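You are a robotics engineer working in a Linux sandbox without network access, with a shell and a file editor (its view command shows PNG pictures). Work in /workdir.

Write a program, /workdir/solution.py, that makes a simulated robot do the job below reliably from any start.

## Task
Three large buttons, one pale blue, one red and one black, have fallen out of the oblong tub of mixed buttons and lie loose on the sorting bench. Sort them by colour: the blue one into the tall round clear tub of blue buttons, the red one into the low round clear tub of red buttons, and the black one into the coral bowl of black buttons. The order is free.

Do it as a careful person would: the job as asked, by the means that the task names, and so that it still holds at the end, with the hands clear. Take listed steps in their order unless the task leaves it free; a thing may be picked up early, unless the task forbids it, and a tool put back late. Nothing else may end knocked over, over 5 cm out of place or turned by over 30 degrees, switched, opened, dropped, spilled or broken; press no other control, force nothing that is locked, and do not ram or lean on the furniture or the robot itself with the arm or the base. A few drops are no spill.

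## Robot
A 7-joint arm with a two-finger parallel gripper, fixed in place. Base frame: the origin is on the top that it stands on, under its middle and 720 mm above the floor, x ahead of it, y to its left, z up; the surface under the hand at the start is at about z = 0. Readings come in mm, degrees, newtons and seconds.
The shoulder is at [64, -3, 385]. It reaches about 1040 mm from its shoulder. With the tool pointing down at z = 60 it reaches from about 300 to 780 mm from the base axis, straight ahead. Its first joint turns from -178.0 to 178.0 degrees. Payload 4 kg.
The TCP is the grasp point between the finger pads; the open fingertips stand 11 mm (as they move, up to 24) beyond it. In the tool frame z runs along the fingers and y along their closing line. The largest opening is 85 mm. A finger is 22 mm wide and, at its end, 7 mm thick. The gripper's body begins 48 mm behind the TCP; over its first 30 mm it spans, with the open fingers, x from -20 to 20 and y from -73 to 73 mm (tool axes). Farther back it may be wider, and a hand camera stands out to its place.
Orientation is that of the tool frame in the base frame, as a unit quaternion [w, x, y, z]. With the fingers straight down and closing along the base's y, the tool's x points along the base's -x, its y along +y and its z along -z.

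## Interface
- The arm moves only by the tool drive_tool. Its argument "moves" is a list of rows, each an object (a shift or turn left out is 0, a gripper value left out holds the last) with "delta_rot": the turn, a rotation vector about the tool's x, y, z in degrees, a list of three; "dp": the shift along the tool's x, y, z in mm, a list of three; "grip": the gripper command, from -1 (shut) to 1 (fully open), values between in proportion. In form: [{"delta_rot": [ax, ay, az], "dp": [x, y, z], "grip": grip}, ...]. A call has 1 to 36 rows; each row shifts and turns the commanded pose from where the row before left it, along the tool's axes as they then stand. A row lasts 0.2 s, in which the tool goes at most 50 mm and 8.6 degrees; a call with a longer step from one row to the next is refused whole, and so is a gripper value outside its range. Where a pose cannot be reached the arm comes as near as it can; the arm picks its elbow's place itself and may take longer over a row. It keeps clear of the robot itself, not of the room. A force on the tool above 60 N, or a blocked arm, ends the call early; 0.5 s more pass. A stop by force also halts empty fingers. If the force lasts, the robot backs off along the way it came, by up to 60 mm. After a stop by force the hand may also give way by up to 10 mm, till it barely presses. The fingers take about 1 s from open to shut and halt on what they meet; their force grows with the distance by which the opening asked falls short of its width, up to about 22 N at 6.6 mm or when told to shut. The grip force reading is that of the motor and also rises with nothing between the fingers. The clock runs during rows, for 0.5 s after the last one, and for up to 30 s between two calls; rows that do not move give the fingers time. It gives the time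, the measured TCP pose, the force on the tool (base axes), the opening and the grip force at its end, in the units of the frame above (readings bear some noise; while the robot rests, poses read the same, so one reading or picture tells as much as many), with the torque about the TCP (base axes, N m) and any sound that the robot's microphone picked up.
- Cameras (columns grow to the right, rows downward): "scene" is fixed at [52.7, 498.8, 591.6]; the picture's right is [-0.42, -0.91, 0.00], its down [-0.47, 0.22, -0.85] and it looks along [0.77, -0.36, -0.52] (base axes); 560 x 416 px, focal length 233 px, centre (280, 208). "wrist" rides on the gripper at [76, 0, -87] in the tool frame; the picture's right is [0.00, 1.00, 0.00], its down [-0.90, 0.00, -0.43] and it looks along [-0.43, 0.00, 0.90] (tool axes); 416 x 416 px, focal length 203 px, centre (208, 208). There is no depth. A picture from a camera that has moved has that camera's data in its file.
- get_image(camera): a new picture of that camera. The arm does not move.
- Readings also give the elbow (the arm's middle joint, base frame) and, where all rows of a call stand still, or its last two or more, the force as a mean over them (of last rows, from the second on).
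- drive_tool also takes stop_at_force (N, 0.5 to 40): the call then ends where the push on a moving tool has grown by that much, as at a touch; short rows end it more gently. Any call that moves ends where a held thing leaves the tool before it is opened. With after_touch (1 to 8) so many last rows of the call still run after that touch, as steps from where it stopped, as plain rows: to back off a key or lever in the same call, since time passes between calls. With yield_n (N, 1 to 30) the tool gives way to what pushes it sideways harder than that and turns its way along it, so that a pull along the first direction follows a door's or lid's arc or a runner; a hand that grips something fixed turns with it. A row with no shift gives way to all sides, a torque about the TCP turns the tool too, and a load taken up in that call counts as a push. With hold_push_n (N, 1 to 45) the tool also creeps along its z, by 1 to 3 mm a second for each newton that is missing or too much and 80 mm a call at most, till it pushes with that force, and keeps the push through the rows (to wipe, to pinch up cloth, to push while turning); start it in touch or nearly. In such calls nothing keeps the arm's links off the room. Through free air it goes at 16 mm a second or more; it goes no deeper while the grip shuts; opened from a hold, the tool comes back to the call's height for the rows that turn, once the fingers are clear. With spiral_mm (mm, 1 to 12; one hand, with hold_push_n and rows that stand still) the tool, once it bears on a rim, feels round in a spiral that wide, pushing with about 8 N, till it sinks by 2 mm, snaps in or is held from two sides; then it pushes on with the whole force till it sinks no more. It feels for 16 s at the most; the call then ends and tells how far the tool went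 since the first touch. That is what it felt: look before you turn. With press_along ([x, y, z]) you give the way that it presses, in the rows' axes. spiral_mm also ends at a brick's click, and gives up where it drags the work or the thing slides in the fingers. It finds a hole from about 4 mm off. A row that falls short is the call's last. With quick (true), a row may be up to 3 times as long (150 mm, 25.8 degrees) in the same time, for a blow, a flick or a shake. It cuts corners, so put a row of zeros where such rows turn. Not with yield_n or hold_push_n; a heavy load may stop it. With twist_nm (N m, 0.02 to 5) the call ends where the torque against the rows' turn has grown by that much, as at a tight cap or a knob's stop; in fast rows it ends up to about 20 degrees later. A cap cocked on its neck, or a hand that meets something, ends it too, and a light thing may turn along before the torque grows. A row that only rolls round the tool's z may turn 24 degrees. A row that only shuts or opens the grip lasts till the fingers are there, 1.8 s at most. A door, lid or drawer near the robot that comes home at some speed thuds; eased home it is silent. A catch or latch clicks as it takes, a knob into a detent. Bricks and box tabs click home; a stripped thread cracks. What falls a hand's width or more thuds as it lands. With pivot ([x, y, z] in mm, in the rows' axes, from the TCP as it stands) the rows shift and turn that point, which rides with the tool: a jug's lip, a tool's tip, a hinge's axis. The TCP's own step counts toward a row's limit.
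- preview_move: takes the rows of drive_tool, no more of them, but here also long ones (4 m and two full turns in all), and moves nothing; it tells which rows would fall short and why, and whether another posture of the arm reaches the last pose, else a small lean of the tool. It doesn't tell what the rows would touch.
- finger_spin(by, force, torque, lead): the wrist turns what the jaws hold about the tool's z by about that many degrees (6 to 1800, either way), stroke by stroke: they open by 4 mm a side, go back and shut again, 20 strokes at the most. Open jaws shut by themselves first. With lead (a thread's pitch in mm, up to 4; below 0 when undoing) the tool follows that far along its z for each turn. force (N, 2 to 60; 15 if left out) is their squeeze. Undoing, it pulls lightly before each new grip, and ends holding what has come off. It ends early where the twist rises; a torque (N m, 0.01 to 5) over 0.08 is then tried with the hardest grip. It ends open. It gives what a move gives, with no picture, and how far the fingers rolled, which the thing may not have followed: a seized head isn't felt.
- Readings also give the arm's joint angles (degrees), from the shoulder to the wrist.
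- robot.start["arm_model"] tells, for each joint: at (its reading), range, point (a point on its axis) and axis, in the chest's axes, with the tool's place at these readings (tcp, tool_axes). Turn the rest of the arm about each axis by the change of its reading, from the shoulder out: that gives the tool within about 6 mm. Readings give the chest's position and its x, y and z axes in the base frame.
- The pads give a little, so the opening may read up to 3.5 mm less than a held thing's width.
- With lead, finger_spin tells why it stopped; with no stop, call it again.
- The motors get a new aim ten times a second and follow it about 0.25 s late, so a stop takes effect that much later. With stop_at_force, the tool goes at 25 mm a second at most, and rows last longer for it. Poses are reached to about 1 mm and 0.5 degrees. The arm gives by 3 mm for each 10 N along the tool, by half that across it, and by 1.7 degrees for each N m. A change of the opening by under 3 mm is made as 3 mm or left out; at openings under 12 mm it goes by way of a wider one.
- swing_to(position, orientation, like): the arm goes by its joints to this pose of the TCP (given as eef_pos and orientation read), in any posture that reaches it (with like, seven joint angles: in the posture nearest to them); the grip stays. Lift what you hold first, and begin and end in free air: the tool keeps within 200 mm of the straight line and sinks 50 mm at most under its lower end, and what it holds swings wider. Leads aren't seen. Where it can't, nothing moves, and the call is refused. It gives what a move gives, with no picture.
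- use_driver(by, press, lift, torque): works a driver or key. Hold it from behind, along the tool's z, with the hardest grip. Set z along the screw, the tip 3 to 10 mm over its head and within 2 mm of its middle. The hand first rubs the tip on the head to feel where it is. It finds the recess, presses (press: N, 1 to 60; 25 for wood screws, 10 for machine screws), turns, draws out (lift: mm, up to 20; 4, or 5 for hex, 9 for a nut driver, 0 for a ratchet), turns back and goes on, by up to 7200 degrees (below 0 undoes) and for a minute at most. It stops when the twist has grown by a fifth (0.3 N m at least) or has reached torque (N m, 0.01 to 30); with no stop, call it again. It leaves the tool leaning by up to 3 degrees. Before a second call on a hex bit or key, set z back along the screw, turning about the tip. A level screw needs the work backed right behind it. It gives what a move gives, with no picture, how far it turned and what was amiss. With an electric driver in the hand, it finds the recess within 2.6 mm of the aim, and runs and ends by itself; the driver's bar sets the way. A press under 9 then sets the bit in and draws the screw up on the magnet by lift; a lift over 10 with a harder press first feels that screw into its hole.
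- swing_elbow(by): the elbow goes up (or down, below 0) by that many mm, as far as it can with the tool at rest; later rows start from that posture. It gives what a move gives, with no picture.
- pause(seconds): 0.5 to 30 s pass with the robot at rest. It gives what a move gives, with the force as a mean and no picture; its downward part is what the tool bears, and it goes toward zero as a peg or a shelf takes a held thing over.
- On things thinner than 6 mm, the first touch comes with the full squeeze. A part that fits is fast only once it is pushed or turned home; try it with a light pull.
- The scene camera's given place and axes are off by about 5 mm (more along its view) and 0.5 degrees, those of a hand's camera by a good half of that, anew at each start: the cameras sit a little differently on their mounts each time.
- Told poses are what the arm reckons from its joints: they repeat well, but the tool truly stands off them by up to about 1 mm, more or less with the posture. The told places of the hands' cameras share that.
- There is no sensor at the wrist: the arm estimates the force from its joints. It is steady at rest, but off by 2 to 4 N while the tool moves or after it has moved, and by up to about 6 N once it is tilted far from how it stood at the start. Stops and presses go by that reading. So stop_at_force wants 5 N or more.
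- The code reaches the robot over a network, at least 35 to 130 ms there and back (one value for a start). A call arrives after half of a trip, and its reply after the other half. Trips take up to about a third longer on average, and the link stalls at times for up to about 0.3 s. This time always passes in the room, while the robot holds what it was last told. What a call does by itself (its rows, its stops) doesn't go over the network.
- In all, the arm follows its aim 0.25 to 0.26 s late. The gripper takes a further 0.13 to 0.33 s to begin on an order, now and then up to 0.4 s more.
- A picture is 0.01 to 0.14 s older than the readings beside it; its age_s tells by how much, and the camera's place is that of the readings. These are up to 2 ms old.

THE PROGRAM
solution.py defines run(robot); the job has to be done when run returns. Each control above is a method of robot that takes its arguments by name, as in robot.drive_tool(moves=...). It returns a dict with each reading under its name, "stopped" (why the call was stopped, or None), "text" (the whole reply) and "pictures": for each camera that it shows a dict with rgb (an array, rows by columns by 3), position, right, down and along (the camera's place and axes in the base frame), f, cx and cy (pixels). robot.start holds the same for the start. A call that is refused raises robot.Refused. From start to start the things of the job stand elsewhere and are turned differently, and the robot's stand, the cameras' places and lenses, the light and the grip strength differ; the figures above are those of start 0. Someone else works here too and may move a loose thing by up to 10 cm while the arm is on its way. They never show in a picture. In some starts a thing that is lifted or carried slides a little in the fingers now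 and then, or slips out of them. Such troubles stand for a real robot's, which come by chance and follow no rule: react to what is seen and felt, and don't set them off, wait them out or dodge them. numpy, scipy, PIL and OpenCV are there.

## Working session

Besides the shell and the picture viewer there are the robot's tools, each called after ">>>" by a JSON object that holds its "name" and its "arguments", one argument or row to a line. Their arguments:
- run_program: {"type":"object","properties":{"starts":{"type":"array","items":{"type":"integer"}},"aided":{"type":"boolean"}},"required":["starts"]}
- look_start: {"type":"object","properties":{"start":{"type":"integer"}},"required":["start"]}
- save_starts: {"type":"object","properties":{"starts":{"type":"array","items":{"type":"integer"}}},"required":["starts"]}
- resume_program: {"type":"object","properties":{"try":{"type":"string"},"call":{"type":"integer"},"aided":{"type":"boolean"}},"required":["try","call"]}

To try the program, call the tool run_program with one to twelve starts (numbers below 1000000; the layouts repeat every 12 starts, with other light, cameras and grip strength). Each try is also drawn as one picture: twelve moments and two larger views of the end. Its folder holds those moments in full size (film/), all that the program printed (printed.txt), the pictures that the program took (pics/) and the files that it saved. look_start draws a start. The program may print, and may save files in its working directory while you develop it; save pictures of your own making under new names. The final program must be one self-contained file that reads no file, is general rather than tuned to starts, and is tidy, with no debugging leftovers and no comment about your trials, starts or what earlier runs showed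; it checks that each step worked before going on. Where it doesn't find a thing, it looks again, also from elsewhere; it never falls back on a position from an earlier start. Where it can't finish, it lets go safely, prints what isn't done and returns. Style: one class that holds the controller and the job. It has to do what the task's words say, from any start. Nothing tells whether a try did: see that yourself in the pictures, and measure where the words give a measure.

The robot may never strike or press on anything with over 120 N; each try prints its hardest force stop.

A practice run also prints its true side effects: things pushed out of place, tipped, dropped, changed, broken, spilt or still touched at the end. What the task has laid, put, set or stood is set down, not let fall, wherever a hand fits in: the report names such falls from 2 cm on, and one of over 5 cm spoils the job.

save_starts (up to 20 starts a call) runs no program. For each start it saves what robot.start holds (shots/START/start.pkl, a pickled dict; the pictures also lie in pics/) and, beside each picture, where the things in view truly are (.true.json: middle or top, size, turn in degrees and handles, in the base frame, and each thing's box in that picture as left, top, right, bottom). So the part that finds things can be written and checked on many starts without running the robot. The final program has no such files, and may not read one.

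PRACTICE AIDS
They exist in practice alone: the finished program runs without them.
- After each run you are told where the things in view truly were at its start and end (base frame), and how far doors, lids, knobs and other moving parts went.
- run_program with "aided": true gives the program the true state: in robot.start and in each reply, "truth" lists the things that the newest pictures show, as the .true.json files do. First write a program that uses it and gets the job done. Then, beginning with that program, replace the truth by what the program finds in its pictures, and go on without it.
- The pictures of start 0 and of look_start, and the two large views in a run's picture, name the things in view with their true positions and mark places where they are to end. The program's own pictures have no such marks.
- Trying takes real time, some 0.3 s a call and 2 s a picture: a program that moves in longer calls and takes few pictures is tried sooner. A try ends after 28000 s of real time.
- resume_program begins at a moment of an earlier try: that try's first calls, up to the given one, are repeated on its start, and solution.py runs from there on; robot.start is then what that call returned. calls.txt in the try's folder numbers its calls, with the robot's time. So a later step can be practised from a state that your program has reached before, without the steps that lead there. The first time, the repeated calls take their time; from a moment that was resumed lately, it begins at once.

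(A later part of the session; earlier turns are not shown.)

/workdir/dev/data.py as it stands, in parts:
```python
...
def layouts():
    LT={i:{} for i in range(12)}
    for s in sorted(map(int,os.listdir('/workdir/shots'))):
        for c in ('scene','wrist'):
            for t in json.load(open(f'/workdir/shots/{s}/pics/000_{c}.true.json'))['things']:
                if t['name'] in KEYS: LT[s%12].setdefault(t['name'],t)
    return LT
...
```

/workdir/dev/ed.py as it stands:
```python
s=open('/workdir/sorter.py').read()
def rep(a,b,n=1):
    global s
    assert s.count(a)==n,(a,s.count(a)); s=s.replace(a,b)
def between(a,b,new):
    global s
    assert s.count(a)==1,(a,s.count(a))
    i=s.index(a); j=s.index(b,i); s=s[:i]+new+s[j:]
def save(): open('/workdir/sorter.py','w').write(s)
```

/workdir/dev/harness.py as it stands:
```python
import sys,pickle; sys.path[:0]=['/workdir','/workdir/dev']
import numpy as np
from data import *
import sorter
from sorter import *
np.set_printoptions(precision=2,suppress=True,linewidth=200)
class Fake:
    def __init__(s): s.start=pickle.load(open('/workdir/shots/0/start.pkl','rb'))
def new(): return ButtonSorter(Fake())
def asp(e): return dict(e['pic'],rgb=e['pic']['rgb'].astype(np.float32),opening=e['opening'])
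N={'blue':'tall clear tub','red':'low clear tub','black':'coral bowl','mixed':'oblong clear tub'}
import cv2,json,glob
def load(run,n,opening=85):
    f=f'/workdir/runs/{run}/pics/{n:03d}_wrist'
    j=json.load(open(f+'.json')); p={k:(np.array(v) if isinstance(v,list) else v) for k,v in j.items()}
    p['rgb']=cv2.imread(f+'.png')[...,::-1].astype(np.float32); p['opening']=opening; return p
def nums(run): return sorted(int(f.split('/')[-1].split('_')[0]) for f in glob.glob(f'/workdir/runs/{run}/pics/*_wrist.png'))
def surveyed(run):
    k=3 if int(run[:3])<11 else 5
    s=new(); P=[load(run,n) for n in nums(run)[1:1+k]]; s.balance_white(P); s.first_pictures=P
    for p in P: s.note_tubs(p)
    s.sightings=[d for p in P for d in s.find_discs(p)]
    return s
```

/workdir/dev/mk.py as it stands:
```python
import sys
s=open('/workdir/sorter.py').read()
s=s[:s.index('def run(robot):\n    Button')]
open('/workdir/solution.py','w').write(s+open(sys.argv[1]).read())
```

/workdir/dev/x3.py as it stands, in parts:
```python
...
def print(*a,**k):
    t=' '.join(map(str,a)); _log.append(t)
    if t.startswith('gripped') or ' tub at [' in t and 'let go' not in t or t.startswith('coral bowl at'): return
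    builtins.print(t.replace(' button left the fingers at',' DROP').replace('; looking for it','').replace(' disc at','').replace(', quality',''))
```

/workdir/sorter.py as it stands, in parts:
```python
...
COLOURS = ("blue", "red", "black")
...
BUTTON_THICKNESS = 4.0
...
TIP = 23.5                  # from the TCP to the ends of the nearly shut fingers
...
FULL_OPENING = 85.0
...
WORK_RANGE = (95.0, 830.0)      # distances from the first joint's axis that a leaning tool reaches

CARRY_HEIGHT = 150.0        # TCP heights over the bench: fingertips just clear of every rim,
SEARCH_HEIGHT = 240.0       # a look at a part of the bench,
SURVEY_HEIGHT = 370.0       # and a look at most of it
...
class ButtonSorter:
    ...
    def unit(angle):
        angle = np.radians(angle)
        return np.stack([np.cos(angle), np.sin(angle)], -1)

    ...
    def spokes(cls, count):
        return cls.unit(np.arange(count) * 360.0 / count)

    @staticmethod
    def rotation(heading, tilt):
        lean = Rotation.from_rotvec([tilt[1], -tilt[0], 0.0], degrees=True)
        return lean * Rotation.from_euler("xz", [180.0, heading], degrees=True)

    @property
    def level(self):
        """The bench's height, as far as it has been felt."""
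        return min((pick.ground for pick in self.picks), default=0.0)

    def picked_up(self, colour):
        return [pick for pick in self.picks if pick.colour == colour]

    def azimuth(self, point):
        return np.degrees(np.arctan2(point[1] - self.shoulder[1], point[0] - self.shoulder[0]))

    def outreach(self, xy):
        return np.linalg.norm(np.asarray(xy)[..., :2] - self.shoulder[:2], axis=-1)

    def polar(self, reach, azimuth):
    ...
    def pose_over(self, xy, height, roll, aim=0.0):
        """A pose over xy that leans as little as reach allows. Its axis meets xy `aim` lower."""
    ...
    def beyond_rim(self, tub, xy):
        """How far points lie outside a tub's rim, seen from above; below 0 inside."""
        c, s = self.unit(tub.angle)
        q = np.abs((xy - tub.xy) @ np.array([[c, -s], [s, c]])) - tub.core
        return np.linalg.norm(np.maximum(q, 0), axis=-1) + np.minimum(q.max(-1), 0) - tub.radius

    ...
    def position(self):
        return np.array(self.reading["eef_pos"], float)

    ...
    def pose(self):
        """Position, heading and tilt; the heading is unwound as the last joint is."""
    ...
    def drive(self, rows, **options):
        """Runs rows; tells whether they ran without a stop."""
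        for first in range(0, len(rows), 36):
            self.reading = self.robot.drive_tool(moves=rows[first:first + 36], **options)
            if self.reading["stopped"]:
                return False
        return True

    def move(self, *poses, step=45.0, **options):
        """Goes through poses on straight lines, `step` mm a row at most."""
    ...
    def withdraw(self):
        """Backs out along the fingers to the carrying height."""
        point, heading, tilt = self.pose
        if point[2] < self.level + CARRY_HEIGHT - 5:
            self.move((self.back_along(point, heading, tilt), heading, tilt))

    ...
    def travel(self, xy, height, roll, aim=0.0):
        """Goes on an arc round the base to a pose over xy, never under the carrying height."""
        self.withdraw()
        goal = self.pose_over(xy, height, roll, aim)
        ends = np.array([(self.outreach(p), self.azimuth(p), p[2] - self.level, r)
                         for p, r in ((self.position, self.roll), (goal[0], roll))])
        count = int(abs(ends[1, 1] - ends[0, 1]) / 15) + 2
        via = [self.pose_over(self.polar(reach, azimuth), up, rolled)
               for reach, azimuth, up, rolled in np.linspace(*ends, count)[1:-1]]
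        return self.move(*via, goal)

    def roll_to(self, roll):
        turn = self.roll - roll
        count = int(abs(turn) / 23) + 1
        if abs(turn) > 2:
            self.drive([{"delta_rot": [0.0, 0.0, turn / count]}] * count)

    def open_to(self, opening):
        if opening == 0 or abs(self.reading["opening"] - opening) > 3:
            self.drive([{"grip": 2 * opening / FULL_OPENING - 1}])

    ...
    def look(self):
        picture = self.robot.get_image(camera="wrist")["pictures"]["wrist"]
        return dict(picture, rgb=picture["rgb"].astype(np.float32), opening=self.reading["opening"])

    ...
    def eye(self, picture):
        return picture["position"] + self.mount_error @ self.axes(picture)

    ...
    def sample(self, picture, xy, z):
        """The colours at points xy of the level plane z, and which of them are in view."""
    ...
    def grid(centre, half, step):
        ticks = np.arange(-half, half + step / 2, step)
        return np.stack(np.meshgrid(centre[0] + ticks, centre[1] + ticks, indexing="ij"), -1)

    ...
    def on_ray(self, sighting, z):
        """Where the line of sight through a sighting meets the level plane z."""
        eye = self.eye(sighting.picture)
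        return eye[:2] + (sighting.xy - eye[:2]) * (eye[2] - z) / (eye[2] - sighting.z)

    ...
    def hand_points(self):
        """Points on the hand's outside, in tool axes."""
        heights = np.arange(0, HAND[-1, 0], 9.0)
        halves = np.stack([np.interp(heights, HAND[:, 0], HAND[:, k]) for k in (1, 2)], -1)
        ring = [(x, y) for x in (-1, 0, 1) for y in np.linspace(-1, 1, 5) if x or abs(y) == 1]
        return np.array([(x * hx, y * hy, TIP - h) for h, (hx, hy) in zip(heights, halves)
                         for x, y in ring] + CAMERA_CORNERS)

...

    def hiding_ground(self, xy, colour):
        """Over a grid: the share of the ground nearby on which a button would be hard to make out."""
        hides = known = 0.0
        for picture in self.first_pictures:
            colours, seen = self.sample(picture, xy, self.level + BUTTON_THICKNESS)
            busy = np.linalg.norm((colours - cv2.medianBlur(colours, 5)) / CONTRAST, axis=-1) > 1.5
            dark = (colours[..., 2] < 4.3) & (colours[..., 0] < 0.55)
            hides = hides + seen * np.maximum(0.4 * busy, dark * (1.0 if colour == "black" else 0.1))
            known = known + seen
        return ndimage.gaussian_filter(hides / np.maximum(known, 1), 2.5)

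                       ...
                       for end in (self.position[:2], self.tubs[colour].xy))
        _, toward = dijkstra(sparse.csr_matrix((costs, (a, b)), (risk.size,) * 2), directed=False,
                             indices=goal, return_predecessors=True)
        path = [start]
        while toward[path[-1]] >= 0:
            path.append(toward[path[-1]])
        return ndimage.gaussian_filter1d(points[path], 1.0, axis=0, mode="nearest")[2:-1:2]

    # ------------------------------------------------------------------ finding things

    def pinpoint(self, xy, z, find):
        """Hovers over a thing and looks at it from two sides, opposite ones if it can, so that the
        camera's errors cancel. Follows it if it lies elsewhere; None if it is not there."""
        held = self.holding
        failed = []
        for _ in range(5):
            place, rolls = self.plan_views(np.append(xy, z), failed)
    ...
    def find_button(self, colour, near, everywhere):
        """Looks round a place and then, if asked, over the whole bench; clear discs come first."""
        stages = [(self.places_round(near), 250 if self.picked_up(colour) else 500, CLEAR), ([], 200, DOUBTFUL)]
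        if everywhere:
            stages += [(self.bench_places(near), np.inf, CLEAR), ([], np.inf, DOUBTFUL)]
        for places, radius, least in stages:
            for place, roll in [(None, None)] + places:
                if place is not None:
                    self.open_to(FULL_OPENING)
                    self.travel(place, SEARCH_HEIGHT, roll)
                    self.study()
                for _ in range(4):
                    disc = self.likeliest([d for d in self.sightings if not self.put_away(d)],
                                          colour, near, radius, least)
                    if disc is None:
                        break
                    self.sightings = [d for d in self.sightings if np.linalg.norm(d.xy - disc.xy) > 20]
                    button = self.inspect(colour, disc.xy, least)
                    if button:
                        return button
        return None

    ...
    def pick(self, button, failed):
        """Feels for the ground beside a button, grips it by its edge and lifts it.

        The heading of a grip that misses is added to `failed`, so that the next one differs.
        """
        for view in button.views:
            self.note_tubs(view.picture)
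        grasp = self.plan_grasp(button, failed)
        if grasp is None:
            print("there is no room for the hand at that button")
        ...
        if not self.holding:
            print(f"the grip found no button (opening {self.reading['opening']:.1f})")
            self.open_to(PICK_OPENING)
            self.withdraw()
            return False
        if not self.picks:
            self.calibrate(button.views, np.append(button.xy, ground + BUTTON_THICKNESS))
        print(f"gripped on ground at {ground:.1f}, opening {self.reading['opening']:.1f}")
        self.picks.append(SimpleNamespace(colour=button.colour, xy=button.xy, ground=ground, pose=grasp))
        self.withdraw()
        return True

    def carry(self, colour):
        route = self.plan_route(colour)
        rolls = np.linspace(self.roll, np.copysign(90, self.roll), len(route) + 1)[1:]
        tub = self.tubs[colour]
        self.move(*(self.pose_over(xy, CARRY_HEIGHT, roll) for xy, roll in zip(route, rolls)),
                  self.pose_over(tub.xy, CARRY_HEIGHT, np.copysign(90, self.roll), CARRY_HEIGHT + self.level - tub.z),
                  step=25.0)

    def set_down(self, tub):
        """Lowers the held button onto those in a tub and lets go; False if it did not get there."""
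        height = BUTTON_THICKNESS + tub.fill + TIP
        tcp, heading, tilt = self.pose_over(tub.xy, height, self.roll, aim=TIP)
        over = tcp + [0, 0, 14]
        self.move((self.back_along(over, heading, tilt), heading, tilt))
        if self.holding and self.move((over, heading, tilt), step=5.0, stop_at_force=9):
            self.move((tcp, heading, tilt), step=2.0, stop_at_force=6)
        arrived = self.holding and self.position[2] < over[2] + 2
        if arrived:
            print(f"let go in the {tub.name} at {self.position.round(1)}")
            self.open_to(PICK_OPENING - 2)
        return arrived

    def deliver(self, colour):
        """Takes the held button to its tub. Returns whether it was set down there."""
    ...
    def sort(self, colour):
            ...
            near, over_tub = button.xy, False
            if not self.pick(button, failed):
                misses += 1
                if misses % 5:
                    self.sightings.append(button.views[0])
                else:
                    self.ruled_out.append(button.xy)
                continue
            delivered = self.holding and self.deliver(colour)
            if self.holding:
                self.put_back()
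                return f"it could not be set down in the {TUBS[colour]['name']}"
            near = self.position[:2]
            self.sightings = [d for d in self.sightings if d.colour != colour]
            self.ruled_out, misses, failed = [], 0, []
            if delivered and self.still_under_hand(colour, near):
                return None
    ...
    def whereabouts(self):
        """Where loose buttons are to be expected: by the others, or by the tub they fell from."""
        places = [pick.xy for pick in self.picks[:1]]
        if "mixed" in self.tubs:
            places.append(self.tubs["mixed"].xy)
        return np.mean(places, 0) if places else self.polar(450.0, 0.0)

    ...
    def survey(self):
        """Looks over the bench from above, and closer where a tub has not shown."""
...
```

View /workdir/dev/s.png

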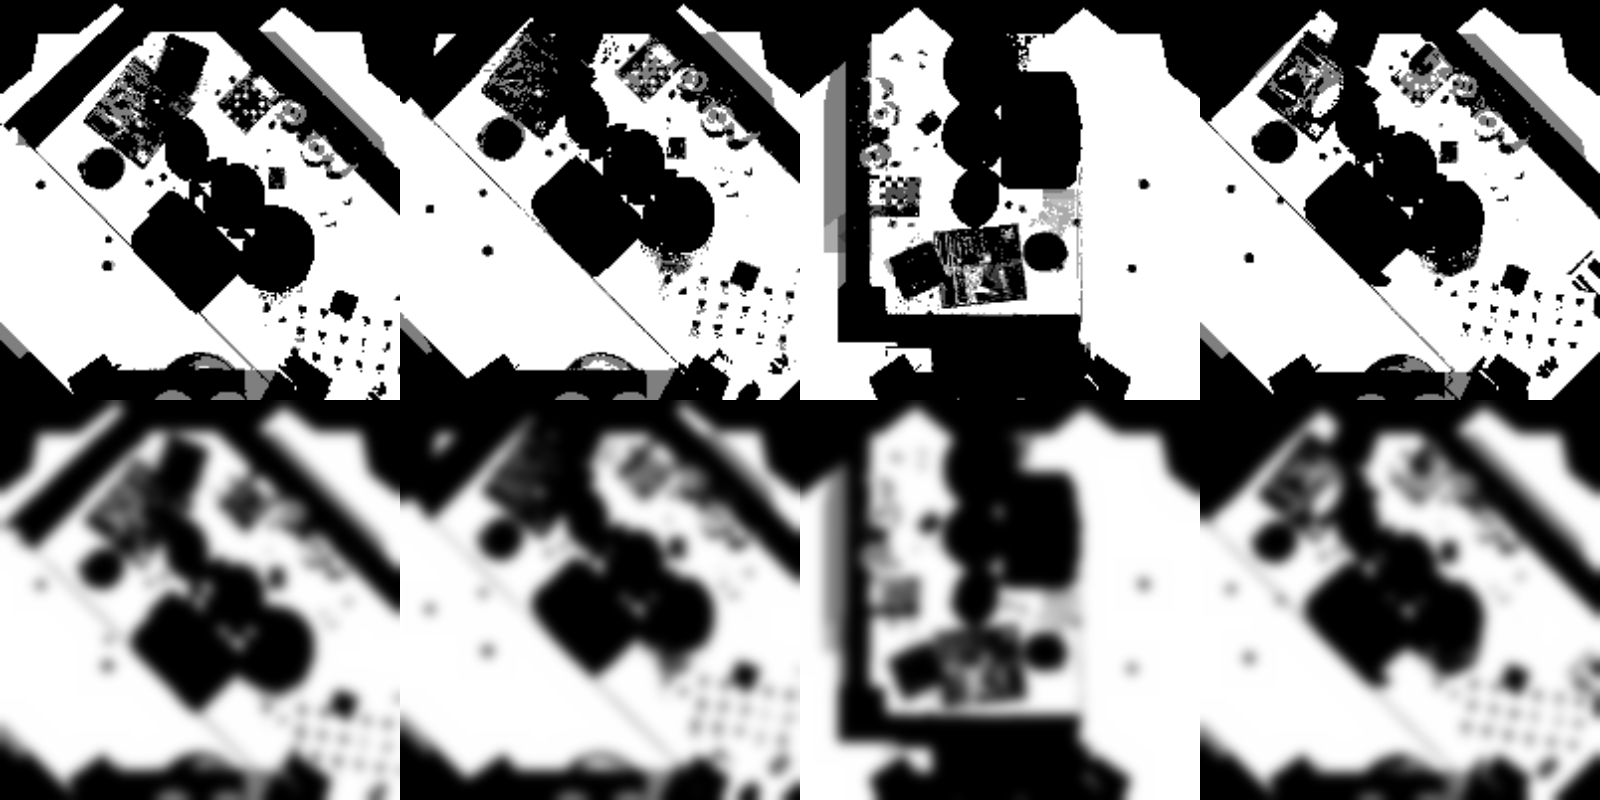

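```bash
cd /workdir/dev; cp ../sorter.py sorter_v2.py; cat > e20.py <<'E'
from ed import *
rep('''CARRY_HEIGHT = 150.0        # TCP heights over the bench: fingertips just clear of every rim,
''','''LOW_HEIGHT = 52.0           # TCP heights over the bench: fingertips clear of flat things,
HOVER_HEIGHT = 150.0        # fingertips just clear of every rim,
''')
import ed
ed.s=ed.s.replace('CARRY_HEIGHT','HOVER_HEIGHT').replace('to the carrying height','to the hovering height').replace('under the carrying height','under the hovering height')
between('    def hiding_ground(','    # ------------------------------------------------------------------ finding things','''    def map_clutter(self, step=5.0):
        """Over the bench: the share of the ground nearby that is neither bare mat nor bare board."""
        xy, z = self.grid(self.shoulder, WORK_RANGE[1], step), self.level + BUTTON_THICKNESS
        bare = known = 0
        for picture in self.first_pictures:
            colours, seen = self.sample(picture, xy, z)
            blue, red, light = np.moveaxis(colours, -1, 0)
            board = (np.hypot(blue, red) < 0.06) & (light > np.percentile(light[seen], 90) - 0.6)
            mat = (blue > 0.35) & (red < 0.1)
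            sights = SimpleNamespace(picture=picture, xy=xy, z=z)
            for tub in self.tubs.values():
                for height in ((z + tub.z) / 2, tub.z):
                    seen &= self.beyond_rim(tub, self.on_ray(sights, height)) > 8
            bare, known = bare + (seen & (board | mat)), known + seen
        return xy[::2, ::2], ndimage.gaussian_filter(1 - bare / np.maximum(known, 1), 18 / step)[::2, ::2]

    def plan_route(self, colour):
        """A short way to a button's tub, off the other tubs and over ground that is bare and in reach.

        Returns its points and the clutter at each.
        """
        xy, clutter = self.map_clutter()
        reach = self.outreach(xy)
        risk = (1 + 20 * clutter + np.clip(170 - reach, 0, None) / 10 + np.clip(reach - 700, 0, None) / 15
                + 1000 * ((reach > WORK_RANGE[1] - 30) | (xy[..., 0] < self.shoulder[0] + 125)))
        for key, tub in self.tubs.items():
            beyond = self.beyond_rim(tub, xy)
            risk += 6 * np.exp(-((beyond - 10) / 40) ** 2)
            if key != colour:
                risk += 60 / (1 + np.exp(np.minimum(beyond - 10, 200) / 8))
        index = np.arange(risk.size).reshape(risk.shape)
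        risk, points = risk.ravel(), xy.reshape(-1, 2)
        a = np.tile(index[2:-2, 2:-2].ravel(), 8)
        b = np.concatenate([np.roll(index, hop, (0, 1))[2:-2, 2:-2].ravel() for hop in
                            ((1, 0), (0, 1), (1, 1), (1, -1), (2, 1), (2, -1), (1, 2), (1, -2))])
        costs = (risk[a] + risk[b]) * np.linalg.norm(points[a] - points[b], axis=1)
        start, goal = (np.linalg.norm(points - end, axis=1).argmin()
                       for end in (self.fingertips[:2], self.tubs[colour].xy))
        _, toward = dijkstra(sparse.csr_matrix((costs, (a, b)), (risk.size,) * 2), directed=False,
                             indices=goal, return_predecessors=True)
        path = [start]
        while toward[path[-1]] >= 0:
            path.append(toward[path[-1]])
        route = ndimage.gaussian_filter1d(points[path], 1.0, axis=0, mode="nearest")
        route[0] = self.fingertips[:2]
        return route, clutter.ravel()[path]

    def free_height(self, xy, roll, clutter):
        """How low the hand may pass over xy, clear of the tubs and of what else may stand there."""
        tcp, heading, tilt = self.pose_over(xy, LOW_HEIGHT, roll, aim=TIP)
        points = tcp + self.rotation(heading, tilt).apply(self.hand_points())
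        lift = np.interp(clutter, (0.25, 0.5), (0, 60))
        for tub in self.tubs.values():
            close = self.beyond_rim(tub, points[:, :2]) < 16
            lift = np.max(tub.z + 14 - points[close, 2], initial=lift)
        return LOW_HEIGHT + lift

''')
rep('''    @property
    def roll(self):''','''    @property
    def fingertips(self):
        point, heading, tilt = self.pose
        return point + self.rotation(heading, tilt).apply([0, 0, TIP])

    @property
    def roll(self):''')
between('    def carry(self, colour):','    def set_down(','''    def carry(self, colour):
        """Lifts the held button and takes it over its tub, low where it can, so that it can't fall far."""
        if np.linalg.norm(self.pose[2]) > 3:
            self.withdraw()
        if not self.holding:
            return
        route, clutter = self.plan_route(colour)
        rolls = np.linspace(self.roll, np.copysign(90, self.roll), len(route))
        heights = [self.free_height(*station) for station in zip(route, rolls, clutter)]
        heights[0] = max(heights[0], self.position[2] - self.level)
        heights = ndimage.maximum_filter1d(heights, 3)
        poses = [self.pose_over(*station, aim=TIP) for station in zip(route, heights, rolls)]
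        tub = self.tubs[colour]
        poses.append(self.pose_over(tub.xy, HOVER_HEIGHT, rolls[-1], HOVER_HEIGHT + self.level - tub.z))
        self.move(*poses, step=25.0)

''')
rep('''pose=grasp))
        self.withdraw()
''','''pose=grasp))
''')
rep('grips it by its edge and lifts it.','and grips it by its edge.')
rep('Feels for the ground beside a button, and','Feels for the ground beside a button and')
rep('''                    self.open_to(FULL_OPENING)
                    self.travel(place, SEARCH_HEIGHT, roll)
''','''                    self.travel(place, SEARCH_HEIGHT, roll)
                    self.open_to(FULL_OPENING)
''')
rep('delivered = self.holding and self.deliver(colour)','delivered = self.deliver(colour)')
save()
E
python3 e20.py; cat > t6.py <<'E'
from harness import *
import sys,time
ims=[]
for r in sys.argv[1:]:
    s=surveyed(r); T=layouts()[int(r.split('start')[1])%12]
    xy=s.grid((500,0),500,2.)[::-1,::-1]; im=np.zeros(xy.shape[:2]+(3,),np.uint8); best=np.full(xy.shape[:2],1e9)
    for p in s.first_pictures:
        c,seen=s.sample(p,xy,4); ray=np.concatenate([xy,np.full(xy.shape[:-1]+(1,),4.)],-1)-s.eye(p); d=ray@p['along']
        u=(p['cx']+p['f']*(ray@p['right'])/d-.5).astype(np.float32); v=(p['cy']+p['f']*(ray@p['down'])/d-.5).astype(np.float32)
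        o=cv2.remap(p['rgb'][...,::-1].astype(np.uint8),u,v,1); dist=np.linalg.norm(ray[...,:2],axis=-1); m=seen&(dist<best); im[m]=o[m]; best[m]=dist[m]
    px=lambda p:(int((500-p[1])/2.),int((1000-p[0])/2.)); im=np.ascontiguousarray(im)
    for c,col in zip(COLOURS,[(255,200,0),(0,0,255),(0,200,0)]):
        b=np.array(T[f'extra large {c} button']['centre'],float); b[2]=21
        s.reading=dict(s.reading,eef_pos=b,opening=19.5); got=[]
        s.reading['joint angles']=[0]*6+[60.]; s.reading['orientation']=np.roll(s.rotation(s.azimuth(b)+60,np.zeros(2)).as_quat(),1)
        s.move=lambda *p,**k:got.extend(p)
        t=time.time(); s.carry(c); t=time.time()-t
        P=np.array([g[0] for g in got]); print(r,c,f'{t:.1f}s len',round(np.linalg.norm(np.diff(P[:,:2],axis=0),axis=1).sum()),'h',' '.join(str(int(z-TIP)) for z in P[::2,2]))
        for p in P: cv2.circle(im,px(p),int(1+(p[2]-50)/25),col,-1 if p[2]<60 else 1)
    ims.append(im)
cv2.imwrite('s.png',np.vstack([np.hstack(ims[:len(ims)//2]),np.hstack(ims[len(ims)//2:])]))
E
python3 t6.py 012_start12 012_start17 012_start18 012_start21 012_start14 012_start20
```

```text
012_start12 blue 0.5s len 443 h 28 28 28 28 28 28 28 28 28 28 116 116 116 116
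012_start12 red 0.6s len 1230 h 28 28 28 28 28 28 28 37 59 69 79 79 71 45 28 28 28 28 28 28 28 28 28 28 28 28 28 28 28 28 28 28 28 28 28 28 28 28 28 71 88 88 88 88
012_start12 black 0.6s len 945 h 28 28 28 28 28 28 28 28 28 28 28 46 68 71 79 79 64 37 28 28 28 28 28 28 28 28 28 28 28 97 97 97 97
012_start17 blue 0.5s len 454 h 28 28 28 28 28 28 28 28 28 28 28 116 116 116 116
012_start17 red 0.5s len 1281 h 28 28 28 28 28 28 28 28 28 32 32 28 28 28 28 28 28 28 28 28 28 28 28 28 28 28 28 28 28 28 28 28 28 28 28 28 28 28 35 71 88 88 88 126
012_start17 black 0.5s len 884 h 28 28 28 28 28 28 28 28 28 28 28 28 28 32 32 28 28 28 28 28 28 28 28 28 28 97 97 97 97
012_start18 blue 0.4s len 435 h 28 28 28 28 28 32 32 28 28 35 116 116 116 126
012_start18 red 0.5s len 1313 h 28 28 28 28 28 28 28 28 28 28 28 28 28 28 34 43 48 53 58 61 64 81 88 88 88 38 28 38 41 36 35 28 28 28 28 28 28 28 28 28 53 53 53 71 88 88 88
012_start18 black 0.5s len 742 h 28 28 28 28 28 28 28 28 28 28 28 28 28 28 40 58 58 52 52 52 46 56 101 101 101 100 126
012_start21 blue 0.5s len 374 h 28 28 28 28 28 28 28 28 28 116 116 116 116
012_start21 red 0.5s len 1317 h 28 28 28 28 28 28 28 28 28 28 28 28 28 32 28 28 28 28 28 28 28 28 28 28 28 28 28 28 28 28 28 28 28 28 28 28 28 28 28 44 71 88 88 88 126
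012_start21 black 0.5s len 967 h 28 28 28 28 28 28 28 28 28 28 28 28 28 28 28 28 32 32 28 28 28 28 28 28 28 28 28 28 28 97 97 97 97
012_start14 blue 0.4s len 317 h 28 28 28 28 28 28 28 116 116 116 116
012_start14 red 0.5s len 1274 h 28 28 28 28 28 28 28 28 28 28 28 32 32 28 28 28 28 28 28 28 28 28 28 28 28 28 28 28 28 28 28 28 28 28 28 28 28 28 28 71 88 88 88 88
012_start14 black 0.5s len 853 h 28 28 28 28 28 28 28 28 28 28 28 28 28 28 28 28 28 28 32 32 28 28 28 28 70 97 97 97 97 97
012_start20 blue 0.4s len 445 h 28 28 28 28 28 28 28 28 28 28 28 28 116 116 116 126
012_start20 red 0.5s len 1245 h 28 28 28 28 28 28 28 28 28 30 32 32 32 28 28 28 28 28 28 28 28 28 28 28 28 28 28 28 28 28 28 28 28 28 28 28 28 34 43 52 71 84 88 88 88 88
012_start20 black 0.4s len 731 h 28 28 28 28 28 28 28 28 28 28 28 31 32 32 32 28 28 28 28 79 97 97 97 97 126
```

View /workdir/dev/s.png

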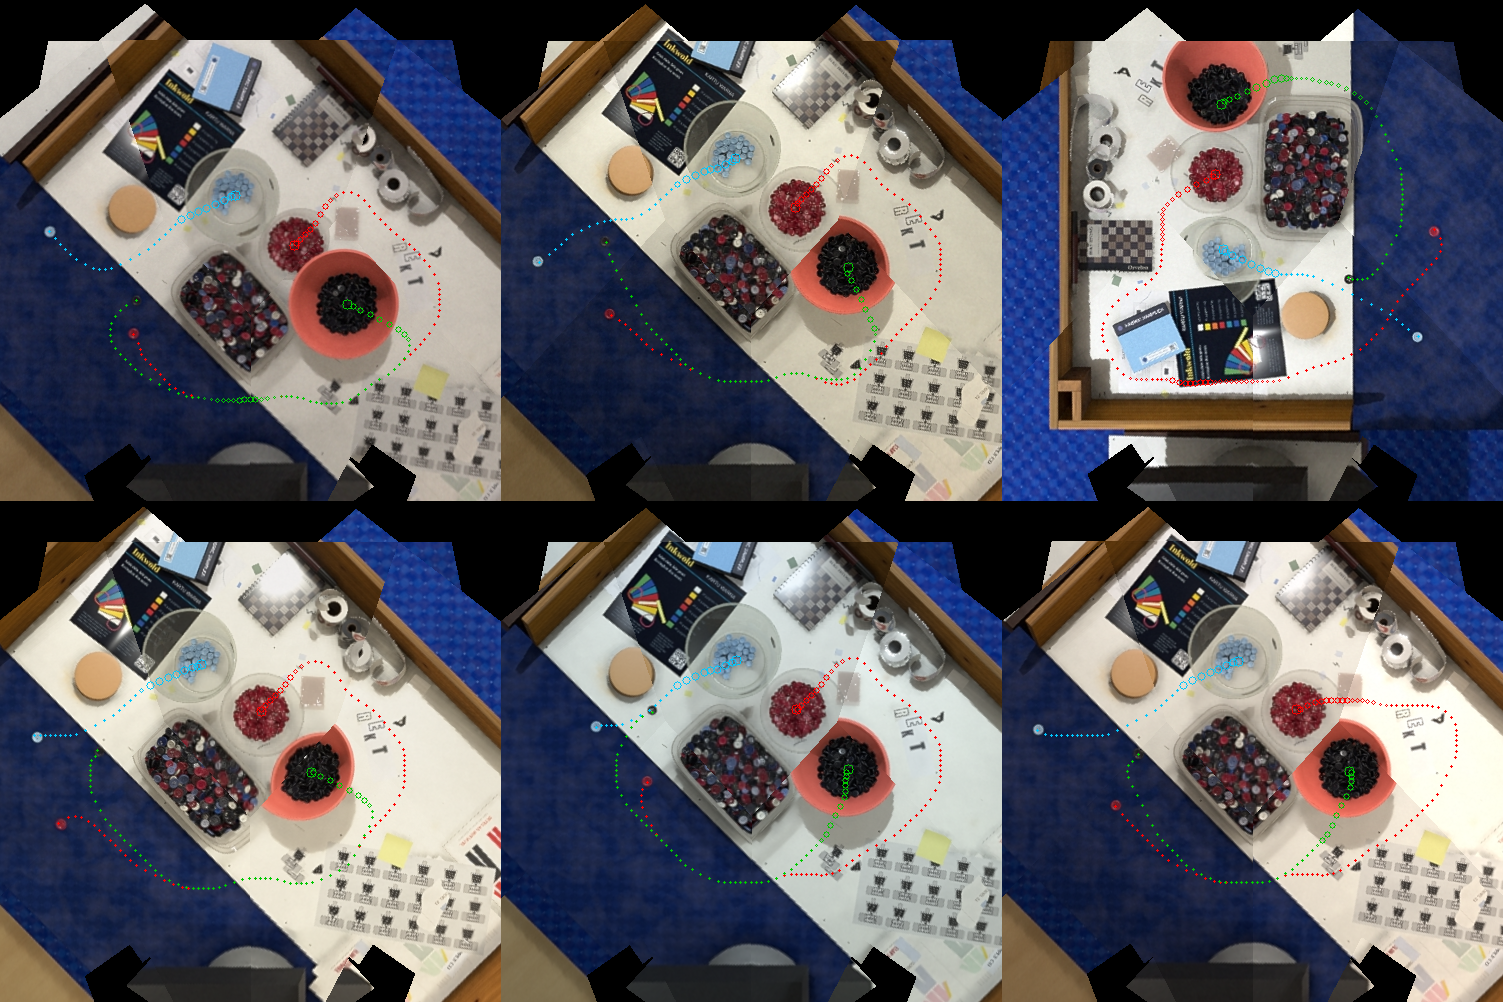

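```bash
cd /workdir; cat > dev/x4.py <<'E'
import pickle
class X(ButtonSorter):
    def truth(s,name):
        t=s.robot.get_image(camera='wrist')['truth']; t=t['things'] if isinstance(t,dict) else t
        return next((e for e in t if e['name']==name),None)
    def run(s):
        rng=np.random.default_rng(int(s.robot.start['pictures']['wrist']['rgb'].sum()))
        s.survey(); log=[]
        m=s.tubs['mixed']; low=s.tubs['red']
        b=s.find_button('red',s.whereabouts(),True)
        s.open_to(85); s.travel(m.xy,SEARCH_HEIGHT,0.0); ref=s.look()
        s.travel(b.xy,HOVER_HEIGHT,0.0)
        s.pick(b,[])
        for k in range(7):
            s.withdraw()
            if not s.holding: print('lost on the lift'); 
            else:
                c,sn=s.unit(m.angle); R=np.array([[c,-sn],[sn,c]])
                at=m.xy+R@(rng.uniform(-1,1,2)*[95,60]); d=low.xy-at; d/=np.linalg.norm(d)
                s.travel(at-60*d,HOVER_HEIGHT,60.0)
                s.move(s.pose_over(at-60*d,104,60.0))
                tool=s.rotation(*s.pose[1:]); dp=tool.inv().apply([*(20*d),0]).tolist()
                s.drive([{'dp':dp},{'dp':dp,'grip':-0.3},{'dp':dp},{'dp':dp}]); s.open_to(0)
            near=s.fingertips
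            s.travel(m.xy,SEARCH_HEIGHT,0.0); s.open_to(85); now=s.look()
            t=s.truth('extra large red button')
            if t is None: print('not in view',near.round()); break
            P=np.array(t['centre'],float)
            s.travel(P[:2],HOVER_HEIGHT,-90.); v1=s.look(); s.roll_to(90.); v2=s.look()
            log.append(dict(ref=ref,now=now,views=[v1,v2],true=t,near=near,tubs={k:{a:v for a,v in vars(u).items() if a!='picture'} for k,u in s.tubs.items()},mount=s.mount_error,gains=s.white_gains,level=s.level))
            pickle.dump(log,open('log.pkl','wb'))
            print('stop',near.round(),'true',P,'tilt',t.get('tilt'),'rim',round(s.beyond_rim(m,P[:2])))
            ok=False
            for a in range(3):
                bb=SimpleNamespace(xy=P[:2],z=P[2]+2,views=[],colour='red')
                n=len(s.picks); ok=s.pick(bb,[])
                if ok: break
                t=s.truth('extra large red button'); P=np.array(t['centre'],float); print('  now',P,t.get('tilt'))
            if not ok: break
        s.withdraw()
def run(robot): X(robot).run()
E
python3 dev/mk.py dev/x4.py
```

```text
(no output)
```

>>> {"name": "run_program", "arguments": {
  "starts": [13,15,16],
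  "aided": true
}}

```text
start 13: the program ran to its end; ended at 192 s after 118 calls; force stops 0; side effects: something was spilt; picture: runs/013_start13/film.png
truly, at the start (base frame, mm): extra large blue button middle [564.0, 348.0, 2.0], turned -38.0 degrees; tall clear tub middle [677.0, 28.0, 53.0], turned -135.0 degrees; extra large red button middle [431.0, 223.0, 2.0], turned 173.0 degrees; low clear tub middle [581.0, -91.0, 30.0], turned -135.0 degrees; extra large black button middle [496.0, 233.0, 2.0], turned 180.0 degrees; coral bowl middle [462.0, -194.0, 43.0], turned -135.0 degrees
truly, at the end (base frame, mm): extra large blue button middle [564.0, 348.0, 2.0], turned -38.0 degrees; tall clear tub middle [677.0, 28.0, 53.0], turned -135.0 degrees; extra large red button middle [518.0, 78.0, 35.0], turned -117.0 degrees; low clear tub middle [581.0, -91.0, 30.0], turned -135.0 degrees; extra large black button middle [496.0, 233.0, 2.0], turned 180.0 degrees; coral bowl middle [462.0, -194.0, 43.0], turned -135.0 degrees; oblong clear tub middle [456.0, 34.0, 34.0], turned -137.0 degrees; yellow paper scrap middle [613.0, 126.0, 4.0], its own corners [[609.0, 135.0, 4.0], [605.0, 120.0, 4.0], [617.0, 117.0, 4.0], [621.0, 131.0, 4.0]], 100% lying open; yellow paper scrap middle [629.0, 90.0, 4.0], its own corners [[633.0, 98.0, 4.0], [620.0, 92.0, 4.0], [625.0, 81.0, 4.0], [638.0, 87.0, 4.0]], 100% lying open; small blue button middle [647.0, 49.0, 9.0], turned -82.0 degrees; small blue button middle [656.0, 60.0, 9.0], turned -127.0 degrees; small blue button middle [659.0, 46.0, 9.0], turned -79.0 degrees; small blue button middle [666.0, 69.0, 9.0], turned -133.0 degrees; small blue button middle [670.0, 56.0, 9.0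], turned -80.0 degrees; small blue button middle [675.0, 69.0, 12.0], turned -69.0 degrees; small blue button middle [673.0, 42.0, 9.0], turned -74.0 degrees
tall tub at [679.  25.]
low tub at [584. -92.]
coral bowl at [ 459. -198.]
oblong tub at [454.  32.]
red disc at [431 222   4], quality 0.83
gripped on ground at 0.0, opening 19.5
stop [485.  65.  81.] true [483.  86.  44.] tilt 153 rim -72
gripped on ground at 40.7, opening 19.2
lost on the lift
stop [483.  86. 127.] true [562. -66.  20.] tilt 107 rim 53
the grip found no button (opening 0.0)
  now [558. -73.  13.] 168
gripped on ground at 10.1, opening 20.0
stop [502.  97.  81.] true [499. 124.  38.] tilt 165 rim -34
gripped on ground at 36.1, opening 20.0
stop [548.  44.  80.] true [512.  78.  43.] tilt 6 rim -56
the grip found no button (opening 4.0)
  now [512.  78.  39.] 42
the grip found no button (opening 3.5)
  now [513.  78.  41.] 59
the grip found no button (opening 0.0)
  now [518.  78.  35.] 6

start 15: the program ran to its end; ended at 117 s after 69 calls; force stops 0; side effects: none; picture: runs/013_start15/film.png
truly, at the start (base frame, mm): tall clear tub middle [677.0, 28.0, 53.0], turned -135.0 degrees; extra large red button middle [377.0, 294.0, 2.0], turned 14.0 degrees; low clear tub middle [581.0, -90.0, 30.0], turned -135.0 degrees; extra large black button middle [501.0, 274.0, 2.0], turned 70.0 degrees; coral bowl middle [462.0, -194.0, 43.0], turned -135.0 degrees; cut-out transfer middle [292.0, -165.0, 5.0], its own corners [[290.0, -129.0, 4.0], [256.0, -164.0, 6.0], [306.0, -188.0, 4.0], [314.0, -179.0, 4.0]], 100% lying open; oblong clear tub middle [453.0, 30.0, 34.0], turned -137.0 degrees; oblong transfer offcut middle [264.0, -161.0, 5.0], its own corners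 [[271.0, -132.0, 4.0], [236.0, -170.0, 4.0], [256.0, -189.0, 4.0], [292.0, -151.0, 4.0]], 100% lying open; pointed transfer offcut middle [266.0, -210.0, 4.0], its own corners [[262.0, -192.0, 4.0], [262.0, -192.0, 4.0], [265.0, -226.0, 4.0], [282.0, -214.0, 4.0]], 100% lying open; letter backing sheet middle [509.0, -328.0, 5.0], its own corners [[564.0, -289.0, 5.0], [443.0, -318.0, 4.0], [454.0, -366.0, 4.0], [576.0, -338.0, 5.0]], 100% lying open
truly, at the end (base frame, mm): tall clear tub middle [677.0, 28.0, 53.0], turned -135.0 degrees; extra large red button middle [359.0, -5.0, 41.0], turned 17.0 degrees; low clear tub middle [581.0, -90.0, 30.0], turned -135.0 degrees; coral bowl middle [462.0, -194.0, 43.0], turned -135.0 degrees; oblong clear tub middle [453.0, 30.0, 34.0], turned -137.0 degrees; cut-out transfer middle [292.0, -165.0, 5.0], its own corners [[290.0, -129.0, 4.0], [256.0, -164.0, 6.0], [306.0, -188.0, 4.0], [314.0, -179.0, 4.0]], 100% lying open; oblong transfer offcut middle [264.0, -161.0, 5.0], its own corners [[271.0, -132.0, 4.0], [236.0, -170.0, 4.0], [256.0, -189.0, 4.0], [292.0, -151.0, 4.0]], 100% lying open; lilac paper scrap middle [650.0, -141.0, 4.0], its own corners [[654.0, -132.0, 4.0], [640.0, -140.0, 4.0], [646.0, -150.0, 4.0], [660.0, -142.0, 4.0]], 100% lying open; small clear bag middle [625.0, -193.0, 7.0]; yellow note middle [307.0, -361.0, 6.0], its own corners [[291.0, -325.0, 5.0], [271.0, -377.0, 8.0], [323.0, -397.0, 9.0], [343.0, -345.0, 7.0]], 100% lying open; peach lid middle [650.0, 238.0, 12.0], turned -135.0 degrees; transfer sheet middle [213.0, -381.0, 8.0], its own corners [[155.0, -199.0, 4.0], [100.0, -535.0, 10.0], [270.0, -563.0, 7.0], [325.0, -226.0, 4.0]], 100% lying open
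tall tub at [677.  26.]
low tub at [581. -93.]
coral bowl at [ 457. -196.]
oblong tub at [445.  26.]
red disc at [377 293   4], quality 0.90
gripped on ground at -0.2, opening 20.1
stop [475. -35.  80.] true [440. -21.  43.] tilt 21 rim -63
gripped on ground at 40.2, opening 20.1
stop [396. -28.  79.] true [360.  -5.  42.] tilt 25 rim -47
the grip found no button (opening 31.3)
  now [360.  -5.  41.] 26
the grip found no button (opening 30.7)
  now [359.  -5.  41.] 26
the grip found no button (opening 30.7)
  now [359.  -5.  41.] 26

start 16: the program ran to its end; ended at 100 s after 59 calls; force stops 0; side effects: none; picture: runs/013_start16/film.png
truly, at the start (base frame, mm): extra large blue button middle [498.0, 386.0, 2.0], turned 149.0 degrees; tall clear tub middle [607.0, 28.0, 53.0], turned -135.0 degrees; extra large red button middle [351.0, 190.0, 2.0], turned -146.0 degrees; low clear tub middle [510.0, -91.0, 30.0], turned -135.0 degrees; extra large black button middle [414.0, 232.0, 2.0], turned 130.0 degrees; coral bowl middle [391.0, -194.0, 43.0], turned -135.0 degrees; peach lid middle [580.0, 238.0, 12.0], turned -135.0 degrees
truly, at the end (base frame, mm): tall clear tub middle [607.0, 28.0, 53.0], turned -135.0 degrees; extra large red button middle [433.0, 79.0, 38.0], turned 96.0 degrees; low clear tub middle [510.0, -91.0, 30.0], turned -135.0 degrees; extra large black button middle [414.0, 232.0, 2.0], turned 130.0 degrees; coral bowl middle [391.0, -194.0, 43.0], turned -135.0 degrees; oblong clear tub middle [382.0, 30.0, 34.0], turned -137.0 degrees; yellow paper scrap middle [542.0, 126.0, 4.0], its own corners [[538.0, 135.0, 4.0], [535.0, 120.0, 4.0], [546.0, 117.0, 4.0], [550.0, 131.0, 4.0]], 100% lying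 open; yellow paper scrap middle [558.0, 90.0, 4.0], its own corners [[562.0, 98.0, 4.0], [549.0, 92.0, 4.0], [554.0, 81.0, 4.0], [567.0, 87.0, 4.0]], 100% lying open; small blue button middle [576.0, 49.0, 9.0], turned -82.0 degrees; small blue button middle [585.0, 60.0, 9.0], turned -127.0 degrees; small blue button middle [589.0, 46.0, 9.0], turned -79.0 degrees; small blue button middle [596.0, 69.0, 9.0], turned -133.0 degrees; small blue button middle [599.0, 56.0, 9.0], turned -80.0 degrees; small blue button middle [604.0, 69.0, 12.0], turned -69.0 degrees; small blue button middle [603.0, 42.0, 9.0], turned -74.0 degrees; small blue button middle [608.0, 56.0, 12.0], turned -100.0 degrees
truly, parts that move: spiral notebook cover turns from 0 (shut) to 178 (open) degrees: -0 at the start, -0 to -0 on the way, -0 at the end
tall tub at [606.  27.]
low tub at [514. -93.]
oblong tub at [377.  28.]
coral bowl at [ 388. -195.]
red disc at [351 190   4], quality 0.98
gripped on ground at -0.2, opening 19.8
stop [451.  46.  81.] true [432.  82.  42.] tilt 37 rim -53
the grip found no button (opening 3.4)
  now [432.  80.  39.] 95
the grip found no button (opening 3.4)
  now [432.  79.  38.] 87
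the grip found no button (opening 3.4)
  now [433.  79.  38.] 93
```

```bash
cd /workdir/dev; cat > e21.py <<'E'
from ed import *
between('''        risk = (1 + 20 * clutter''','''        index = np.arange(risk.size)''','''        beyond = {key: self.beyond_rim(tub, xy) for key, tub in self.tubs.items()}
        nearest = np.min(list(beyond.values()), 0)
        others = np.min([far for key, far in beyond.items() if key != colour], 0, initial=500.0)
        risk = (np.interp(nearest, (15, 65, 100, 160), (12, 1, 1, 5)) + np.interp(others, (0, 30), (60, 0))
                + np.interp(reach, (100, 170, 700, WORK_RANGE[1] - 30), (8, 0, 0, 15)) + 10 * clutter
                + 1000 * ((reach > WORK_RANGE[1] - 30) | (xy[..., 0] < self.shoulder[0] + 125)))
''')
between('''        route = ndimage.gaussian_filter1d(points[path]''','''    def free_height''','''        route = ndimage.gaussian_filter1d(points[path], 1.0, axis=0, mode="nearest")
        route[0] = self.fingertips[:2]
        along = np.cumsum(np.linalg.norm(np.diff(route, axis=0, prepend=route[:1]), axis=1))
        marks = np.linspace(0, along[-1], int(along[-1] / 24) + 2)
        x, y, clutter = (np.interp(marks, along, values) for values in (*route.T, clutter.ravel()[path]))
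        return np.column_stack([x, y]), clutter

''')
rep('''            board = (np.hypot(blue, red) < 0.06) & (light > np.percentile(light[seen], 90) - 0.6)
''','''            board = ((np.hypot(blue, red) < 0.06) & (light > np.percentile(light[seen], 90) - 0.6)
                     & (np.abs(light - ndimage.median_filter(light, 7)) < 0.08))
''')
rep('(0.25, 0.5), (0, 60)','(0.25, 0.55), (0, 55)')
rep('self.move(*poses, step=25.0)','self.move(*poses, step=30.0)')
save()
E
python3 e21.py; sed -i 's/P\[::2,2\]/P[:,2]/' t6.py; python3 t6.py 012_start12 012_start17 012_start18 012_start21 013_start16 012_start20
```

```text
012_start12 blue 0.9s len 427 h 28 28 28 28 28 28 28 28 28 28 28 28 28 116 116 116 116 116 116 126
012_start12 red 0.9s len 1117 h 28 28 28 28 28 28 28 28 37 59 71 79 79 79 57 28 28 30 53 53 53 38 28 28 28 28 28 28 28 28 28 28 28 28 28 28 28 28 28 34 43 70 97 97 97 97 83 83 126
012_start12 black 0.9s len 640 h 28 28 28 28 28 28 28 28 28 28 28 46 69 79 79 79 79 50 28 35 55 97 97 97 97 97 97 97 126
012_start17 blue 0.8s len 468 h 28 28 28 28 28 28 28 28 28 28 28 28 28 28 28 116 116 116 116 116 116 126
012_start17 red 1.0s len 1231 h 28 28 28 28 28 28 28 28 28 28 31 34 37 37 37 30 28 28 28 48 67 67 67 43 28 28 28 28 28 28 28 28 28 28 28 28 28 28 28 28 28 28 28 28 28 28 28 71 83 83 83 83 83 126
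012_start17 black 0.9s len 703 h 28 28 28 28 28 28 28 28 28 28 28 28 28 28 33 34 36 36 36 34 28 28 34 70 97 97 97 97 97 97 126
012_start18 blue 0.9s len 456 h 28 28 28 28 28 28 28 28 37 37 37 31 28 28 116 116 116 116 116 116 126
012_start18 red 0.9s len 893 h 28 28 28 28 28 28 28 28 37 37 37 31 28 33 83 83 83 83 83 83 83 83 83 83 83 83 83 31 28 28 28 53 71 98 116 116 116 89 83 126
012_start18 black 0.8s len 897 h 39 39 36 30 28 51 83 83 83 83 83 83 83 83 83 83 83 83 70 28 28 28 28 28 28 28 28 28 28 28 28 28 97 97 97 97 98 99 99 126
012_start21 blue 0.8s len 376 h 28 28 28 28 28 28 28 28 28 28 28 116 116 116 116 116 116 126
012_start21 red 0.8s len 1271 h 28 28 28 28 28 28 28 28 28 28 28 28 28 30 32 32 32 31 31 28 28 35 52 52 52 35 31 31 31 28 28 28 28 28 28 28 28 28 28 28 28 28 28 28 28 28 28 28 44 71 83 83 83 83 83 126
012_start21 black 0.8s len 686 h 28 28 28 28 28 28 28 28 28 28 28 28 28 28 32 32 32 37 37 37 28 28 43 97 97 97 97 97 97 97 126
013_start16 blue 0.9s len 409 h 28 28 28 28 28 28 28 28 28 28 28 28 116 116 116 116 116 116 126
013_start16 red 0.9s len 1108 h 43 43 28 28 28 28 28 28 37 60 71 71 71 71 50 28 28 40 51 51 51 31 28 28 28 28 28 28 28 28 28 28 28 28 28 28 28 28 28 34 52 79 97 97 97 97 83 83 126
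013_start16 black 0.8s len 659 h 28 28 28 28 28 28 28 28 28 28 28 28 39 61 71 71 71 71 56 28 35 47 97 97 97 97 97 97 97 126
012_start20 blue 0.8s len 445 h 28 28 28 28 28 28 28 28 28 28 28 28 28 28 116 116 116 116 116 116 126
012_start20 red 0.9s len 1169 h 28 28 28 28 28 28 28 28 28 28 32 35 37 37 37 37 28 28 28 34 45 45 45 36 28 28 28 28 28 28 28 28 28 28 28 28 28 28 28 28 28 34 52 88 97 97 97 97 83 83 126
012_start20 black 0.8s len 671 h 28 28 28 28 28 28 28 28 28 28 28 28 31 33 36 37 37 37 36 28 28 28 52 97 97 97 97 97 97 97 126
```

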